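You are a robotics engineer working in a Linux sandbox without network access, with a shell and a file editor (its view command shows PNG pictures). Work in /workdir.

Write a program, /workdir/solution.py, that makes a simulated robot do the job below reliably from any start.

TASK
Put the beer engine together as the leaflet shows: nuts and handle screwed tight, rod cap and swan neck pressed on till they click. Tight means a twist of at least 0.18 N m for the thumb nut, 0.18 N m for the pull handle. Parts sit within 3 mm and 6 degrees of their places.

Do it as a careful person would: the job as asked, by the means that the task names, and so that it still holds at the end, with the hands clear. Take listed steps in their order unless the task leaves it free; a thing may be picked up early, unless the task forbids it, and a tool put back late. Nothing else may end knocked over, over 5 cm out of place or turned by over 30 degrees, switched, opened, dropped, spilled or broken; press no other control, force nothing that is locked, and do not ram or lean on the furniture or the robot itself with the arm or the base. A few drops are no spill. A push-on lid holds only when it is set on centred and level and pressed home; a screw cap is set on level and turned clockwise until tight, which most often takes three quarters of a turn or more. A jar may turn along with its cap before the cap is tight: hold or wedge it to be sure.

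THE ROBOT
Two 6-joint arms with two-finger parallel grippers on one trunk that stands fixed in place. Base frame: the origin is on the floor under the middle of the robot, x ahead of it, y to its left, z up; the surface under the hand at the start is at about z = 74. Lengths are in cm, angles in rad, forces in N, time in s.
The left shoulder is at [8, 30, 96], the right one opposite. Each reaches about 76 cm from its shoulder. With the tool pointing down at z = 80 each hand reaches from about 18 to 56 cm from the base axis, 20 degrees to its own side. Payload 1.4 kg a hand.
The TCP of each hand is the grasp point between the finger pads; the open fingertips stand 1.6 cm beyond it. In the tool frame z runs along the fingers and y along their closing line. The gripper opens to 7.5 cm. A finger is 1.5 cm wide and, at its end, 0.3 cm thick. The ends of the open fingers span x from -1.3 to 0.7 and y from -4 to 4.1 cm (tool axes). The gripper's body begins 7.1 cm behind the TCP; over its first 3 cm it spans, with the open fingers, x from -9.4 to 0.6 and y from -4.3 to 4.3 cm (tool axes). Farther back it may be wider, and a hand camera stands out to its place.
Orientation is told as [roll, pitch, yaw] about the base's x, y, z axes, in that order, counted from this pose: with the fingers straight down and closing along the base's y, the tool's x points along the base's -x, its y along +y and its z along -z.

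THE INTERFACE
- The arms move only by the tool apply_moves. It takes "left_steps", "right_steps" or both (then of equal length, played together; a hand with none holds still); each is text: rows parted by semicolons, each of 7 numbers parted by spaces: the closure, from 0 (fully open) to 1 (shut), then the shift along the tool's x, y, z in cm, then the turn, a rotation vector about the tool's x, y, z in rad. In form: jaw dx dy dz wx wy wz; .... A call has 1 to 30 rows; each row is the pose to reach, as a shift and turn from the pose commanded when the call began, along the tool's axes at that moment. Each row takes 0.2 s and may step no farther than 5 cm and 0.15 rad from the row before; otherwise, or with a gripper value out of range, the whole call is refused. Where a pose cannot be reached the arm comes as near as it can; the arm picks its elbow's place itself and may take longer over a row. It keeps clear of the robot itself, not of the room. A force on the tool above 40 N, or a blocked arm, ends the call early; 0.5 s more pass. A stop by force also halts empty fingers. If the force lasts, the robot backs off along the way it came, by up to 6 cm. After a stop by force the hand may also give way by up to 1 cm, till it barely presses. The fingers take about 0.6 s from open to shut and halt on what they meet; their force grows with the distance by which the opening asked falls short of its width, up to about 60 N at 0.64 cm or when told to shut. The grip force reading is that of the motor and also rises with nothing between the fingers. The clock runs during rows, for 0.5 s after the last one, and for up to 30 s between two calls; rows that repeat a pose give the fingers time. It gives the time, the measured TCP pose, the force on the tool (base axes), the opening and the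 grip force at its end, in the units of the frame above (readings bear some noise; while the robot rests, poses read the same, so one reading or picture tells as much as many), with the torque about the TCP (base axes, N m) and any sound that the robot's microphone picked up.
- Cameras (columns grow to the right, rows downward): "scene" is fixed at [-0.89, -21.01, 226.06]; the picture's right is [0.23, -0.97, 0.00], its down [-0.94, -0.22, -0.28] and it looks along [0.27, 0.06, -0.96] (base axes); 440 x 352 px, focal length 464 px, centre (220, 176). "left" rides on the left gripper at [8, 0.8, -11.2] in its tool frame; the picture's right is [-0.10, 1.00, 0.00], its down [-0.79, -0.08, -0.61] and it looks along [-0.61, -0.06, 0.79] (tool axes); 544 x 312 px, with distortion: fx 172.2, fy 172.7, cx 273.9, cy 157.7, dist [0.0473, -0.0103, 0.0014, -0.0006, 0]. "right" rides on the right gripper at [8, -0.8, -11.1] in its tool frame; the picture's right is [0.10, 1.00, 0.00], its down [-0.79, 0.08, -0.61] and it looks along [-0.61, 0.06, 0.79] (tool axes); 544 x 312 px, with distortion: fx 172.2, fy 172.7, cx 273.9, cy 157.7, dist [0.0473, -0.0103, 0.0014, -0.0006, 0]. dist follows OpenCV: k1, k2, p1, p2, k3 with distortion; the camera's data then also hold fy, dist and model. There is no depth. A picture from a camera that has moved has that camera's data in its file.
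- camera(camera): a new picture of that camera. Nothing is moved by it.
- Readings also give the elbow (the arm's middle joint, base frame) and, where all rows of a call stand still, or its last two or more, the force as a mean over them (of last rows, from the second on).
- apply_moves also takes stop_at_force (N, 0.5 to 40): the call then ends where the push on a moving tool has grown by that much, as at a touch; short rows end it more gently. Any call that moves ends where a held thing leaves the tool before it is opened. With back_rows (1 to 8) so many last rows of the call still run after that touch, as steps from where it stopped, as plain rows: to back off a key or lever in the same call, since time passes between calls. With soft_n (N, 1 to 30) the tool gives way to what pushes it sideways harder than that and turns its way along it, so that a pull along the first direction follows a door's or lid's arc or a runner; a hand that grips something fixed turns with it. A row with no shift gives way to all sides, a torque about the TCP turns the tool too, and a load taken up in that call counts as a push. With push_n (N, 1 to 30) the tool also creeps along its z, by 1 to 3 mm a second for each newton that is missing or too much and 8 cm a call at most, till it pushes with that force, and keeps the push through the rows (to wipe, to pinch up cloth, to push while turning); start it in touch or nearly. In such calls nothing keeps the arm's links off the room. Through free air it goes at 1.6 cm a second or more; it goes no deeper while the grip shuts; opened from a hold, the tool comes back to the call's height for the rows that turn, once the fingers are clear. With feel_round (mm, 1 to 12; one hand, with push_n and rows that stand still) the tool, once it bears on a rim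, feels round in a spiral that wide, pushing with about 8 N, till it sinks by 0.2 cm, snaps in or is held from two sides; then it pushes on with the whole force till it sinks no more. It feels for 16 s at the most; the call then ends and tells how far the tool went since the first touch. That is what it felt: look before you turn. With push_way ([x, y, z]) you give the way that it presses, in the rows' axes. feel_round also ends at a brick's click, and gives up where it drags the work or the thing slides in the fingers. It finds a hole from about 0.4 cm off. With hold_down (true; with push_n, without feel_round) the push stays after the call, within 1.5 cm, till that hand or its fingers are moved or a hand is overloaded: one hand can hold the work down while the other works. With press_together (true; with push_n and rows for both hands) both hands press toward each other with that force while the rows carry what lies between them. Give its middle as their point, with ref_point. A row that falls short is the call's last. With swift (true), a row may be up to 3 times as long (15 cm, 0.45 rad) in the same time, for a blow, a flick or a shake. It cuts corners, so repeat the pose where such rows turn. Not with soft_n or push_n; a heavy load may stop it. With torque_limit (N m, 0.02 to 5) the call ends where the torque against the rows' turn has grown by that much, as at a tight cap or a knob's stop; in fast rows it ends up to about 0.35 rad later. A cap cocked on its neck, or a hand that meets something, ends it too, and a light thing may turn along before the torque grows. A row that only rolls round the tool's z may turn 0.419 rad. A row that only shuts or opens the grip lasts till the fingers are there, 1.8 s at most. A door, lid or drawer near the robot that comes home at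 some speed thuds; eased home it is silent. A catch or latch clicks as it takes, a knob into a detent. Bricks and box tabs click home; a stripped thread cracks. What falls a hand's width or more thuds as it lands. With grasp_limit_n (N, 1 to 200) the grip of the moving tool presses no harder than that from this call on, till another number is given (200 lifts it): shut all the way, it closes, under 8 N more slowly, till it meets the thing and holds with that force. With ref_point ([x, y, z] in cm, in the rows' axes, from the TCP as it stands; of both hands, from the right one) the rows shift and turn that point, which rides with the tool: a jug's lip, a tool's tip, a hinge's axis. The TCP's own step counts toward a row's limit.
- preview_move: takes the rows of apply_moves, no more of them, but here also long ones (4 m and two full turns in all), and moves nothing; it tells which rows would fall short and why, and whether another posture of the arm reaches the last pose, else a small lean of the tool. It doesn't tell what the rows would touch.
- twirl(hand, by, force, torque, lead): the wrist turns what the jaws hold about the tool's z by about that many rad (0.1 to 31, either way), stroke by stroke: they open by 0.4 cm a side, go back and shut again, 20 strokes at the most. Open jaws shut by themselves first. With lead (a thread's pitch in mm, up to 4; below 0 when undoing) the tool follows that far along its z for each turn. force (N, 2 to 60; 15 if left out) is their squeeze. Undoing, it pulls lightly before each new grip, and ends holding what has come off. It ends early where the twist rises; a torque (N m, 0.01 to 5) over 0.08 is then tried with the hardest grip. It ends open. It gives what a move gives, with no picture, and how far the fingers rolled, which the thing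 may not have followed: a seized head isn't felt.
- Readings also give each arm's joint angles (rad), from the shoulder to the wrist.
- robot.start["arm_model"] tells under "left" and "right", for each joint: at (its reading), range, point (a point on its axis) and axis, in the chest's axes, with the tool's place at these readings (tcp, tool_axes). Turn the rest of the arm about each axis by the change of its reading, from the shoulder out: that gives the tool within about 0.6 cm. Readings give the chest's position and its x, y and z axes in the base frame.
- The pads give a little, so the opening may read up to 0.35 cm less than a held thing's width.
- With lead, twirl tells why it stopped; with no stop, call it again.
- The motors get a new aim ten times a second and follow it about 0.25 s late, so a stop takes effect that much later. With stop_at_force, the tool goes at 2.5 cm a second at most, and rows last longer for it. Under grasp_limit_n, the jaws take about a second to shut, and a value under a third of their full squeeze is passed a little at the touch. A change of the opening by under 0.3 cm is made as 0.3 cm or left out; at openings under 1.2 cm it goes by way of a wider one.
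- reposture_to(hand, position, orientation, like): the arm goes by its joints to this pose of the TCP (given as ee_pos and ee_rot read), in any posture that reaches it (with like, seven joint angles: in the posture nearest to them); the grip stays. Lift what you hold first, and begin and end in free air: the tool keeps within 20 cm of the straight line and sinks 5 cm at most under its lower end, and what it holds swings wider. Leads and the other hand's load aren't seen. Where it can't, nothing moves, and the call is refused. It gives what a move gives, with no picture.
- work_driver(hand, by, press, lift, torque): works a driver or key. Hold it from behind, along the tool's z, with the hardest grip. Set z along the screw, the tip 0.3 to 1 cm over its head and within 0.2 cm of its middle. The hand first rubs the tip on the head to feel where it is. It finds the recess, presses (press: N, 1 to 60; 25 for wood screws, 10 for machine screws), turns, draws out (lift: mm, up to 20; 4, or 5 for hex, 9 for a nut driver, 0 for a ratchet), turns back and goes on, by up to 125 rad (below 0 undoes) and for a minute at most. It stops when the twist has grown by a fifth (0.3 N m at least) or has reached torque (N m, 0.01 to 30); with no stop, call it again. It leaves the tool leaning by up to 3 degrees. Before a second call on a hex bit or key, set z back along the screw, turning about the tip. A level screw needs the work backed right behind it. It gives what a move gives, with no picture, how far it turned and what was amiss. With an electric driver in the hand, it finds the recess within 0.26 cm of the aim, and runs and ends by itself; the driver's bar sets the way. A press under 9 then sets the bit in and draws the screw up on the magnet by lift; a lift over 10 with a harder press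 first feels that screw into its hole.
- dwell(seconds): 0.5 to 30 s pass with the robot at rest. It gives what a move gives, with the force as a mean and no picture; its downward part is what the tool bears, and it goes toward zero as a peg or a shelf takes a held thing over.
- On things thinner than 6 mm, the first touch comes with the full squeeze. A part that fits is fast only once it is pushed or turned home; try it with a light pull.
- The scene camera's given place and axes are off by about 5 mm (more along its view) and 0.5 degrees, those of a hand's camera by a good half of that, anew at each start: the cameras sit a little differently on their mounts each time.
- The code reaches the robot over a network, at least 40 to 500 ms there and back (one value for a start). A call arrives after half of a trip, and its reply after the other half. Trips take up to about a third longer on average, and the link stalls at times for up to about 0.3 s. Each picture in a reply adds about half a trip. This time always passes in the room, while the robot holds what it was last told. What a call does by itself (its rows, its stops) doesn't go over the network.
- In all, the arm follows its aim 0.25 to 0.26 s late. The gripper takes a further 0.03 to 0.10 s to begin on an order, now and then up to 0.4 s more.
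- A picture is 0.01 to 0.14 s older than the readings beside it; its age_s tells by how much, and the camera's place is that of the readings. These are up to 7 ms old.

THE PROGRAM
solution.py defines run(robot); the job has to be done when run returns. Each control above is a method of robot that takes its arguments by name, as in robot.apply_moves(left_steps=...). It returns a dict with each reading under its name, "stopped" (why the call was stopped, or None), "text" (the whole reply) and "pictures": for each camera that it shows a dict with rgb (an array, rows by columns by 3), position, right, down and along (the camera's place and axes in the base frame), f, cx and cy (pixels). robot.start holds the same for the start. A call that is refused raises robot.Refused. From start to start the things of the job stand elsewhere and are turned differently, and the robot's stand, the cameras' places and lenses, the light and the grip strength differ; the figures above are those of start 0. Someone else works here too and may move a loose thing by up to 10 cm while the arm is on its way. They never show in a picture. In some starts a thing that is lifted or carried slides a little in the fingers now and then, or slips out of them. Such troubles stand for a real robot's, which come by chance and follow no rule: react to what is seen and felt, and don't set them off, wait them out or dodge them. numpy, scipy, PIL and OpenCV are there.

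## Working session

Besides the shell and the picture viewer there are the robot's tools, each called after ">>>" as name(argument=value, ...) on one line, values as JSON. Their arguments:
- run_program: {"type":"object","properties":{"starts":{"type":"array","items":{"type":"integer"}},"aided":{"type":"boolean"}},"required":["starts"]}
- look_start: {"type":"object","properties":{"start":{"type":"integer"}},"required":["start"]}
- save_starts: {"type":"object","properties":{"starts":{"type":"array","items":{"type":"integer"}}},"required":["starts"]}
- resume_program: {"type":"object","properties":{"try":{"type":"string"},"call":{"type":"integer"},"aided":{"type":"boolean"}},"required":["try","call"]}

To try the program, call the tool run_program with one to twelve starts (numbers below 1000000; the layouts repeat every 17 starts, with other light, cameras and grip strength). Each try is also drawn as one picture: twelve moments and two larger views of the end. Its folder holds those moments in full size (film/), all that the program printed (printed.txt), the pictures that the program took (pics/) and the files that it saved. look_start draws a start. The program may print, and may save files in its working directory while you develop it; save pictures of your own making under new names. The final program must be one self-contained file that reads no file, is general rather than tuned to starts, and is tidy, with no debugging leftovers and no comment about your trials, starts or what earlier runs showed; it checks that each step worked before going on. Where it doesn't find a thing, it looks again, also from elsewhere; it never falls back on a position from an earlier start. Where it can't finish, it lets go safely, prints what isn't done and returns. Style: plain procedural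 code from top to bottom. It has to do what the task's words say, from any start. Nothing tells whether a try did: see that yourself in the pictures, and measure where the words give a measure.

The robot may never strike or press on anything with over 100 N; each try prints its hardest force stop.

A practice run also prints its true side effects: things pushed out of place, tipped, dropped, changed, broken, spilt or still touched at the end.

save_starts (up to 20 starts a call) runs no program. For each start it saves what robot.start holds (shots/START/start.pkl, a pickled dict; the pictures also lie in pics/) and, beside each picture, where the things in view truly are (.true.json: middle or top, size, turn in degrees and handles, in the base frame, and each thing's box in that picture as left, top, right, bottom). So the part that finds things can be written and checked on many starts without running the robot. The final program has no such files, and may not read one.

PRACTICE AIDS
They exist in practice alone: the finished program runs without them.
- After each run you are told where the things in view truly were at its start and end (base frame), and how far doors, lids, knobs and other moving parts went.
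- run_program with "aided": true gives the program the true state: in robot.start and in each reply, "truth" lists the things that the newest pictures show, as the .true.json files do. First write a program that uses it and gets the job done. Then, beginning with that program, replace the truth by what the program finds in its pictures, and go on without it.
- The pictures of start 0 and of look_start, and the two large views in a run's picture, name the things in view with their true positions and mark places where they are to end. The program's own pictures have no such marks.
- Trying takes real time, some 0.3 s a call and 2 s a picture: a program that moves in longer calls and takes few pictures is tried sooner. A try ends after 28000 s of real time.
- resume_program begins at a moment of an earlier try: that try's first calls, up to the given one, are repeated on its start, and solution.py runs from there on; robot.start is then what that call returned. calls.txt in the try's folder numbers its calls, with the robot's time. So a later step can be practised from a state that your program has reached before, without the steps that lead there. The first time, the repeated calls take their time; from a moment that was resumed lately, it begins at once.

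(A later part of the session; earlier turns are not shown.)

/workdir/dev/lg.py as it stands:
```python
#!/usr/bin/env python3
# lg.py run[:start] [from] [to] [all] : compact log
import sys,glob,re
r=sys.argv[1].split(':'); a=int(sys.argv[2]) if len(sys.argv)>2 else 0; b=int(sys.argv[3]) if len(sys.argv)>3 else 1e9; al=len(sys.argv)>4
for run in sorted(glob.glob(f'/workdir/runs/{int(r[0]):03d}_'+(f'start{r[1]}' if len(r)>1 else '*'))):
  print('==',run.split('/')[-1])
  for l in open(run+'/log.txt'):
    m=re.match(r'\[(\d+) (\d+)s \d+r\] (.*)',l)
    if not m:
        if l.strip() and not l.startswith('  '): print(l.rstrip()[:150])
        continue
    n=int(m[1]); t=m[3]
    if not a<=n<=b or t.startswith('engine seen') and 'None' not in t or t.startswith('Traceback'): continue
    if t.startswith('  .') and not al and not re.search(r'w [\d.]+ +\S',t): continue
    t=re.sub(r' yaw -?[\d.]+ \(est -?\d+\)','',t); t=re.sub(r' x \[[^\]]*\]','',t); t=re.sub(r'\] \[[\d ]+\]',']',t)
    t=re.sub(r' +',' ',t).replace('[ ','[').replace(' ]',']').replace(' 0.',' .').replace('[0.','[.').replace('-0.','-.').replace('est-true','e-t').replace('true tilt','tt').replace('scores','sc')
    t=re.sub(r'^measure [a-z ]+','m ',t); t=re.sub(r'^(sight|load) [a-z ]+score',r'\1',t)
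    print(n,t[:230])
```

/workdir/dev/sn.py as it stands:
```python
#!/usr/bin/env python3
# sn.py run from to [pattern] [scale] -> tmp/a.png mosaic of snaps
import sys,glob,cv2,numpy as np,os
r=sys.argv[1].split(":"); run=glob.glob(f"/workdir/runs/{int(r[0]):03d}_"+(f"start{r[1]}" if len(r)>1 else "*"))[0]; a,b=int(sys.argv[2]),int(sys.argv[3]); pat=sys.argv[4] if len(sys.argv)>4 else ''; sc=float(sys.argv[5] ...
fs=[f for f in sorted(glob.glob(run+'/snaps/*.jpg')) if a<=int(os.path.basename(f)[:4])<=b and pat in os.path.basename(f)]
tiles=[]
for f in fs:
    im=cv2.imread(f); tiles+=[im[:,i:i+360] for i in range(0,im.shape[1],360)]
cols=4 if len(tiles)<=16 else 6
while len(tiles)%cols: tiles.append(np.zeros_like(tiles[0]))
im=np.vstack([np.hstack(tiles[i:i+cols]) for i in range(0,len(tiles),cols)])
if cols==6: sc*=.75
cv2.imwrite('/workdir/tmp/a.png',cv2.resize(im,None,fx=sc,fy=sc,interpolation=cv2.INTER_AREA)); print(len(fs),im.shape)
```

```bash
cd /workdir && grep -h -B1 "heard: snap" runs/038_start{1,3,5}/log.txt | grep -o "F \[[^]]*\]" | tr -s ' ' | tr '\n' ' '; echo; python3 dev/lg.py 38:3 724 852 | grep -v -E "sight|load" | sed 's/| sup.*//; s/e-t \[[^]]*\]//' | cut -c1-125 | head -16; python3 dev/lg.py 38:3 1015 1074 | grep -v -E "sight|load" | sed 's/| sup.*//; s/e-t \[[^]]*\]//' | cut -c1-125;  python3 dev/lg.py 38:1 1050 1146 | grep -v -E "sight|load" | sed 's/| sup.*//' | cut -c1-140; python3 dev/lg.py 38:3 1160 1182 | sed 's/| sup.*//' | cut -c1-140; python3 dev/lg.py 38:3 1281 1290 | cut -c1-140;  python3 dev/sn.py 38:3 740 775 measure
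```

```text
F [-2 0 14] F [ 0 1 18] F [ 5 -1 15] F [-1 0 5] F [ 2 0 17] F [ 4 -1 2] F [ 0 0 19] F [-2 1 19] F [ 0 0 13] F [-1 1 16] F [ 0 -1 19] F [-2 0 19] F [ 1 0 16] F [ 5 2 18] F [-4 1 11] F [ 8 -2 10] 
== 038_start3
724 CHECK gland bush [.03 .04 10.54] z[.5 .2] yaw-.0 sc [.35 .31]  tt 2 z [84.5, 86.8]
724 STEP 8 rocker arm
724 PLAN rocker arm right score .54 final False width 2.4 tilt 25 az -20 G [-.58 . 2.2]
742 PLAN rocker arm right score 1.02 final True width 4.3 tilt 55 az -0 G [-. -.69 2.64]
757 INHAND rocker arm [.04 -.02 .18] [.4 6.1 .3]
757 m [8.7 -.67 16.82] z[-1.3 6.6] yaw-.5 sc [.48 .64 .41 .41]  tt 1 z [90.6, 96.0] 
760 m [8.56 -.28 15.85] z[-.3 1.1] yaw-.5 sc [.47 .6 .4 .39]  tt 5 z [89.7, 95.1] 
763 m [8.7 -.26 15.95] z[-.6 -.] yaw-.2 sc [.47 .6 .4 .4]  tt 6 z [89.8, 95.3] 
766 m [8.53 -.23 16.19] z[-.5 .2] yaw-.1 sc [.48 .59 .41 .42]  tt 6 z [90.0, 95.5] 
773 m [8.38 .22 15.81] z[.1 -.9] yaw-.1 sc [.47 .6 .4 .3]  tt 7 z [89.7, 95.2] 
776 m [8.52 -. 16.37] z[-.1 -.5] yaw0.1 sc [.5 .63 .41 .45]  tt 7 z [90.3, 95.7] 
783 m [8.35 .3 15.85] z[-.2 -.7] yaw0.1 sc [.46 .6 .4 .31]  tt 7 z [89.7, 95.2] 
786 m [8.6 .08 15.99] z[-.2 .] yaw-.1 sc [.47 .59 .4 .4]  tt 6 z [89.9, 95.3] 
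793 m [8.48 .22 15.84] z[. -.8] yaw-.2 sc [.46 .61 .41 .3]  tt 7 z [89.7, 95.2] 
796 m [8.49 .06 16.08] z[.1 .1] yaw-.2 sc [.48 .61 .4 .39]  tt 6 z [90.0, 95.4] 
== 038_start3
1025 m [8.15 .14 14.93] z[6.6 -1.7] yaw-.1 sc [.44 .51 .34 .22]  tt 8 z [88.5, 95.2] 
1041 m [8.11 .22 14.95] z[6.7 -3.] yaw0.2 sc [.46 .46 .34 .25]  tt 8 z [88.4, 95.2] 
1041 PRINT rocker arm: the rocker arm does not go home
1048 INHAND rocker arm [-.56 -.08 .15] [-1.4 5.8 6.1]
1048 m [8.69 -.05 16.46] z[-.3 3.2] yaw-1.4 sc [.48 .47 .38 .28]  tt 2 z [90.3, 95.6] 
1051 m [8.58 -.11 16.07] z[-.7 1.1] yaw-.8 sc [.44 .46 .37 .24]  tt 1 z [89.9, 95.2] 
1054 m [8.37 -.18 16.09] z[-.8 .3] yaw0.1 sc [.44 .47 .37 .23]  tt 2 z [89.9, 95.2] 
1057 m [8.52 .01 16.08] z[-.3 .2] yaw0.2 sc [.45 .47 .37 .23]  tt 2 z [90.0, 95.2] 
1060 m [8.63 .1 15.35] z[-.2 -.4] yaw0.2 sc [.44 .52 .38 .25]  tt 2 z [89.2, 94.5] 
1069 m [8.68 .21 13.8] z[-1. -1.9] yaw0.9 sc [.45 .53 .35 .3]  tt 2 z [87.6, 92.9] 
1069 SEATED rocker arm .24 [8.68 .21 13.8] z[-1. -1.9] yaw0.9
1074 CHECK rocker arm [8.6 .13 13.73] z[-.7 -1.1] yaw0.1 sc [.32 .58]  tt 0 z [87.6, 92.8]
1074 STEP 9 rod cap
1074 PLAN rod cap left score .87 final True width 1.84 tilt 50 az -20 G [-.95 . 2.06]
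SystemError: stub cannot
== 038_start1
1050 CHECK pump clip [8.64 .18 16.17] z[-. -6.8] yaw-.8 sc [.41 .44] e-t [.07 .24 -.07] tt 6 z [89.9, 98.7]
1050 STEP 14 pull handle
1050 PLAN pull handle right score 1.09 final True width 3.64 tilt 70 az 65 G [-1.11 . 13.7]
1051  . r 9 at [40.2 -1.6 23.84] F [4 3 0] w 5.18 stops so far: 4
1053  . r 2 at [40.49 -1.4 16.99] F [-3 -2 0] w 5.18 stops so far: 4
1055  . r 3 at [41.53 .9 16.16] F [-4 -1 1] w 5.18 stops so far: 4
1057  . r 3 at [42.04 1.35 15.78] F [-3 -1 0] w 5.18 stops so far: 4
1058  . r 1 at [41.91 1.55 15.87] F [-2 -1 1] w 5.18 stops so far: 4
1059  . r 1 {'grasp_limit_n': 55} at [41.94 1.56 15.84] F [0 0 0] w 3.63 stops so far: 4
1060  . r 4 at [41.88 1.86 19.87] F [0 0 -5] w 3.63 stops so far: 4
1062  . l 20 at [-20.29 -27.93 32.04] F [1 0 2] w 1.02 stops so far: 4
1063  . r 15 at [9.44 -.42 34.55] F [-4 -2 -5] w 3.63 stops so far: 4
1064  . l 9 at [-7.92 3.09 30.18] F [9 0 3] w 7.5 stops so far: 4
1067 engine seen right None
1067 INHAND pull handle [.78 .03 -.52] [-.3 -.2 -.5]
1067 m [8.71 -.07 20.29] z[1.5 -1.3] yaw155.1 sc [. .44 . .37 .48 .3] e-t [.36 -.4 -.29] tt 2 z [94.5, 113.6] 
1068  . r 6 at [8.74 -.07 33.8] F [1 0 -2] w 3.63 stops so far: 4
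1070 m [8.18 .18 19.55] z[.8 -.9] yaw155.4 sc [. .46 . .36 .47 .27] e-t [.28 -.36 -.33] tt 1 z [93.8, 112.8] 
1071  . r 5 at [8.96 -.13 33.2] F [3 1 -2] w 3.63 stops so far: 4
1073 m [8.51 -.07 18.88] z[.3 -.1] yaw154.9 sc [.04 .45 . .36 .46 .27] e-t [.36 -.4 -.3] tt 1 z [93.1, 112.1] 
1074  . r 5 at [8.91 .01 32.76] F [0 0 -1] w 3.63 stops so far: 4
1075  . r 1 at [8.8 . 32.75] F [1 0 -1] w 3.63 stops so far: 4
1076  . r 1 at [8.8 -.08 32.55] F [-4 -4 -3] w 3.63 stops so far: 4
1077  . r 1 at [8.76 -.13 32.57] F [0 -1 1] w 3.63 stops so far: 4
1078  . r 1 at [8.78 -.14 32.43] F [-3 -2 3] w 3.63 stops so far: 4
1080 m [8.31 .01 18.56] z[.1 -.1] yaw155.1 sc [.14 .5 . .37 .43 .29] e-t [.34 -.25 -.31] tt 1 z [92.7, 111.8] 
1081  . r 6 at [8.92 -.1 32.86] F [3 2 -1] w 3.63 stops so far: 4
1083 m [8.8 -.13 18.8] z[-1.3 .4] yaw155.3 sc [.11 .45 . .36 .37 .27] e-t [.39 -.53 -.08] tt 2 z [92.7, 111.8] 
1084  . r 5 at [9. -.15 32.99] F [3 1 -2] w 3.63 stops so far: 4
1086 m [8.71 -.03 18.97] z[-.6 -.2] yaw155.3 sc [.19 .42 . .36 .34 .26] e-t [.39 -.55 -.] tt 1 z [92.9, 112.0] 
1087  . r 5 at [8.86 -.15 32.74] F [1 1 0] w 3.63 stops so far: 4
1088  . r 2 at [8.82 -.08 32.65] F [2 0 0] w 3.63 stops so far: 4
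1089  . r 1 at [8.74 -.14 32.63] F [2 1 1] w 3.63 stops so far: 4
1090  . r 1 at [8.75 -.17 32.45] F [-2 -2 2] w 3.63 stops so far: 4
1091  . r 1 at [8.73 -.19 32.43] F [0 0 5] w 3.63 stops so far: 4
1093 m [8.22 -.07 18.47] z[.2 .] yaw155.1 sc [.15 .47 . .37 .44 .29] e-t [.38 -.39 -.41] tt 1 z [92.7, 111.8] 
1094  . r 6 at [8.92 -.19 33.] F [2 2 -1] w 3.63 stops so far: 4
1096 m [8.71 -.2 19.01] z[-1.1 .5] yaw155.0 sc [.09 .48 . .36 .34 .27] e-t [.43 -.47 -.07] tt 1 z [92.9, 112.0] 
1097  . r 5 at [9.01 -.09 32.91] F [3 2 -2] w 3.63 stops so far: 4
1099 m [8.57 -.04 18.89] z[-.2 .3] yaw155.0 sc [.08 .49 . .36 .34 .27] e-t [.45 -.48 -.08] tt 0 z [92.9, 111.9] 
1100  . r 5 at [8.87 -.06 32.68] F [2 2 0] w 3.63 stops so far: 4
1101  . r 1 at [8.89 -.06 32.61] F [0 0 2] w 3.63 stops so far: 4
1102  . r 1 at [8.91 -.08 32.56] F [-6 -3 -3] w 3.63 stops so far: 4
1103  . r 1 at [8.89 -.09 32.4] F [-3 -1 3] w 3.63 stops so far: 4
1104  . r 1 at [8.86 -.1 32.4] F [0 0 3] w 3.63 stops so far: 4
1106 m [8.36 .03 18.42] z[.1 -.1] yaw155.5 sc [.13 .44 . .37 .43 .3] e-t [.37 -.51 -.45] tt 1 z [92.7, 111.8] 
1107  . r 5 at [8.71 -.05 32.6] F [2 2 0] w 3.63 stops so far: 4
1108  . r 2 at [8.72 -.09 32.47] F [2 2 5] w 3.63 stops so far: 4
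1109  . r 1 at [8.76 -.1 32.38] F [2 1 5] w 3.63 stops so far: 4
1110  . r 1 at [8.81 -.11 32.31] F [-2 -1 1] w 3.63 stops so far: 4
1111  . r 1 at [8.74 -.11 32.23] F [1 0 8] w 3.63 stops so far: 4
1112  . r 1 at [8.73 -.12 32.19] F [0 1 9] w 3.63 stops so far: 4
1113  . r 2 at [8.79 -.09 32.65] F [-4 -3 -5] w 3.63 stops so far: 4
1115 m [8.72 -.08 18.41] z[-1.5 .1] yaw155.9 sc [.05 .39 . .36 .44 .28] e-t [.38 -.6 -.47] tt 2 z [92.7, 111.8] 
1116  . r 5 at [8.78 -.06 32.59] F [-2 0 0] w 3.63 stops so far: 4
1117  . r 1 at [8.84 -.04 32.53] F [2 2 2] w 3.63 stops so far: 4
1118  . r 1 at [8.81 -. 32.45] F [-3 -1 -1] w 3.63 stops so far: 4
1119  . r 1 at [8.81 -.04 32.41] F [-4 -2 -1] w 3.63 stops so far: 4
1120  . r 1 at [8.83 -.04 32.19] F [0 1 7] w 3.63 stops so far: 4
1121  . r 2 at [8.8 -.06 32.18] F [0 2 8] w 3.63 stops so far: 4
1122  . r 1 at [8.8 -.17 31.91] F [1 2 10] w 3.63 stops so far: 4
1123  . r 2 at [8.71 -.15 31.79] F [-3 0 9] w 3.63 stops so far: 4
1124  . r 1 at [8.66 -.1 31.76] F [-2 0 11] w 3.63 stops so far: 4
1125  . r 1 at [8.72 -.23 31.58] F [1 2 14] w 3.63 stops so far: 4
1126  . r 1 at [8.7 -.16 31.53] F [-2 1 15] w 3.63 stops so far: 4
1127  . r 3 at [8.64 .09 32.49] F [-4 -3 -3] w 3.63 stops so far: 4
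1129 m [8.6 .27 18.37] z[-2.2 -.3] yaw155.8 sc [.07 .42 . .37 .45 .29] e-t [.36 -.57 -.42] tt 3 z [92.6, 111.8] 
1130  . r 5 at [8.91 -.02 32.58] F [5 4 1] w 3.63 stops so far: 4
1131  . r 1 at [8.96 -.1 32.41] F [2 3 3] w 3.63 stops so far: 4
1132  . r 2 at [9.02 -.11 32.32] F [-1 -2 2] w 3.63 stops so far: 4
1133  . r 1 at [8.97 -.13 32.26] F [2 2 6] w 3.63 stops so far: 4
1134  . r 1 at [8.99 -.14 32.2] F [0 0 6] w 3.63 stops so far: 4
1135  . r 1 at [8.95 -.13 32.09] F [1 0 7] w 3.63 stops so far: 4
1136  . r 1 at [8.91 -.12 32.06] F [1 1 9] w 3.63 stops so far: 4
1137  . r 1 at [8.93 -.18 31.76] F [-1 0 11] w 3.63 stops so far: 4
1138  . r 2 at [8.83 -.13 31.67] F [-2 0 12] w 3.63 stops so far: 4
1139  . r 1 at [8.82 -.16 31.64] F [0 1 14] w 3.63 stops so far: 4
1140  . r 1 at [8.83 -.29 31.28] F [0 1 15] w 3.63 stops so far: 4
1141  . r 1 at [8.79 -.25 31.29] F [-1 0 17] w 3.63 stops so far: 4
1142  . r 1 at [8.84 -.27 31.08] F [-1 2 18] w 3.63 stops so far: 4
1143  . r 3 at [8.8 -.05 32.42] F [-3 -1 -2] w 3.63 stops so far: 4
1145 m [8.62 .34 18.31] z[-1.6 -1.] yaw156.0 sc [.14 .38 . .36 .45 .29] e-t [.41 -.59 -.57] tt 2 z [92.7, 111.8] 
1145 PRINT pull handle: the pull handle does not go home
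1146  . r 3 at [8.89 -.16 35.08] F [-1 0 -4] w 3.63 stops so far: 4
== 038_start3
1160 sight .28 [111] stand [.41 -.63 -.08] e-t [-.18 .27 .] tt 0 z [74.0, 76.0]
1164 load .41 [105] e-t [.12 .14 .08] tt 1 z [76.2, 78.3]
1167 load .32 [103] e-t [.06 .44 .01] tt 10 z [78.2, 81.2]
1169 INHAND drip catcher [-.03 -.05 .36] [-1. 3.3 -.7]
1169 m [-11.46 -.02 4.52] z[3. -10.] yaw1.6 sc [.38 .42 .53 .25] e-t [.28 .56 -.22] tt 10 z [78.2, 81.2] 
1172 m [-11.22 -.1 3.44] z[1.1 -9.9] yaw0.4 sc [.33 .42 .53 .24] e-t [.29 .55 -.2] tt 10 z [77.0, 80.2] 
1175 m [-11.36 -.08 3.37] z[.3 -10.1] yaw0.2 sc [.36 .39 .53 .19] e-t [.21 .61 -.27] tt 10 z [76.9, 80.3] 
1181 m [-11.07 .12 2.86] z[-2.5 -11.5] yaw0.1 sc [.35 .4 .52 .27] e-t [.29 .46 -.18] tt 11 z [76.2, 79.8] 
1181 PRINT drip catcher: the left arm cannot reach
SystemError: stub cannot
== 038_start3
1281 CHECK swan neck [-4.63 . 10.72] z[-.4 -.4] yaw-.1 sc [.39 .34] e-t [.31 .45 -.06] tt 0 z [84.8, 101.3]
1281 STEP 13 pump clip
1281 PLAN pump clip right score .33 final True width 6.86 tilt 65 az -0 G [-. -4.1 4.85]
1283 sight .53 [88] stand [-.13 .03 .08] e-t [.05 -.01 .] tt 0 z [74.0, 82.4]
1285 sight .56 [133] stand [-.12 .04 .08] e-t [.05 -.02 .] tt 0 z [74.0, 82.4]
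1287 sight .42 [127] stand [-.15 .01 .1] e-t [-.04 -.11 .] tt 0 z [74.0, 82.4]
1290 PRINT pump clip: the hand shut to .34 cm on the pump clip
SystemError: stub cannot
5 (1080, 1440, 3)
```

View /workdir/tmp/a.png

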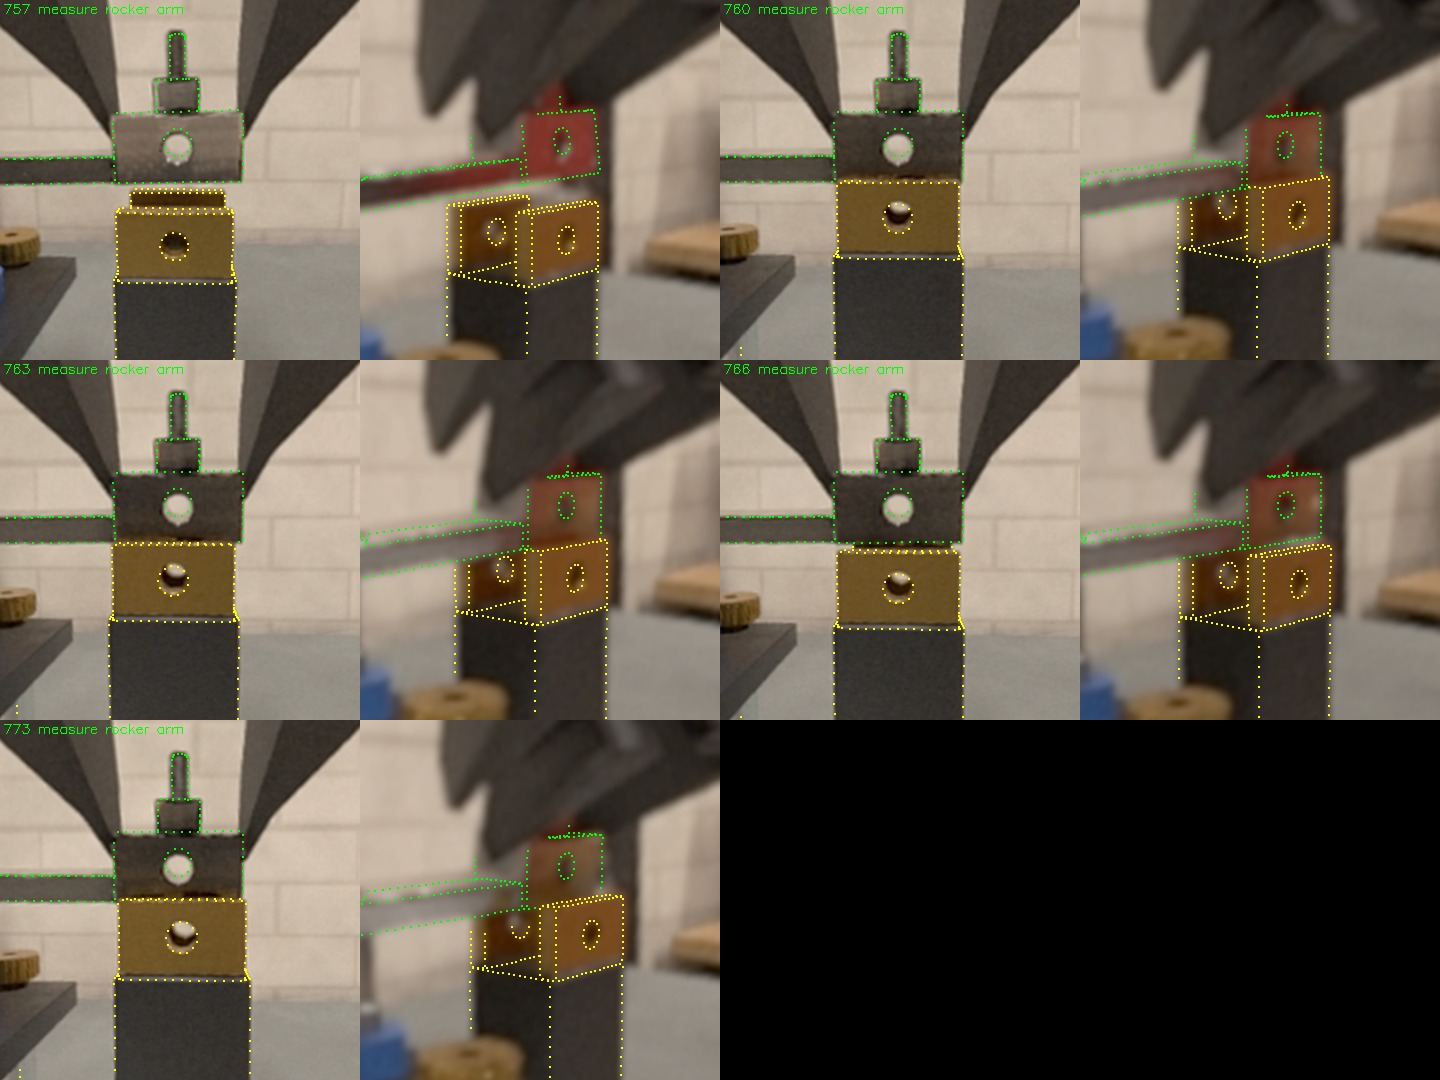

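```bash
cd /workdir; ls; wc -l src/*.py dev/*.py
```

```text
dev
pics
runs
shots
solution.py
src
start0
tmp
    87 src/00_head.py
   159 src/10_shapes.py
    36 src/20_arm.py
   169 src/30_vision.py
   154 src/40_models.py
   113 src/50_hand.py
   165 src/60_robot.py
   341 src/70_plan.py
    83 src/75_calibrate.py
    67 src/78_survey.py
   170 src/80_handle.py
   131 src/85_seat.py
   170 src/86_finish.py
    39 src/88_steps.py
    90 src/90_main.py
     8 dev/build.py
    95 dev/cal.py
    45 dev/crude.py
    30 dev/dim_models.py
    46 dev/dims.py
    25 dev/dims_base.py
    27 dev/e1.py
    11 dev/ed.py
    38 dev/explib.py
    32 dev/feas.py
   179 dev/hooks.py
    16 dev/kin.py
    29 dev/ld.py
    18 dev/lg.py
    11 dev/lib.py
    34 dev/m_exp.py
    47 dev/m_run.py
    25 dev/off.py
    16 dev/pc.py
    13 dev/sn.py
    65 dev/steps.py
    18 dev/sum.py
    19 dev/v.py
   153 dev/vision_old.py
  2974 total
```

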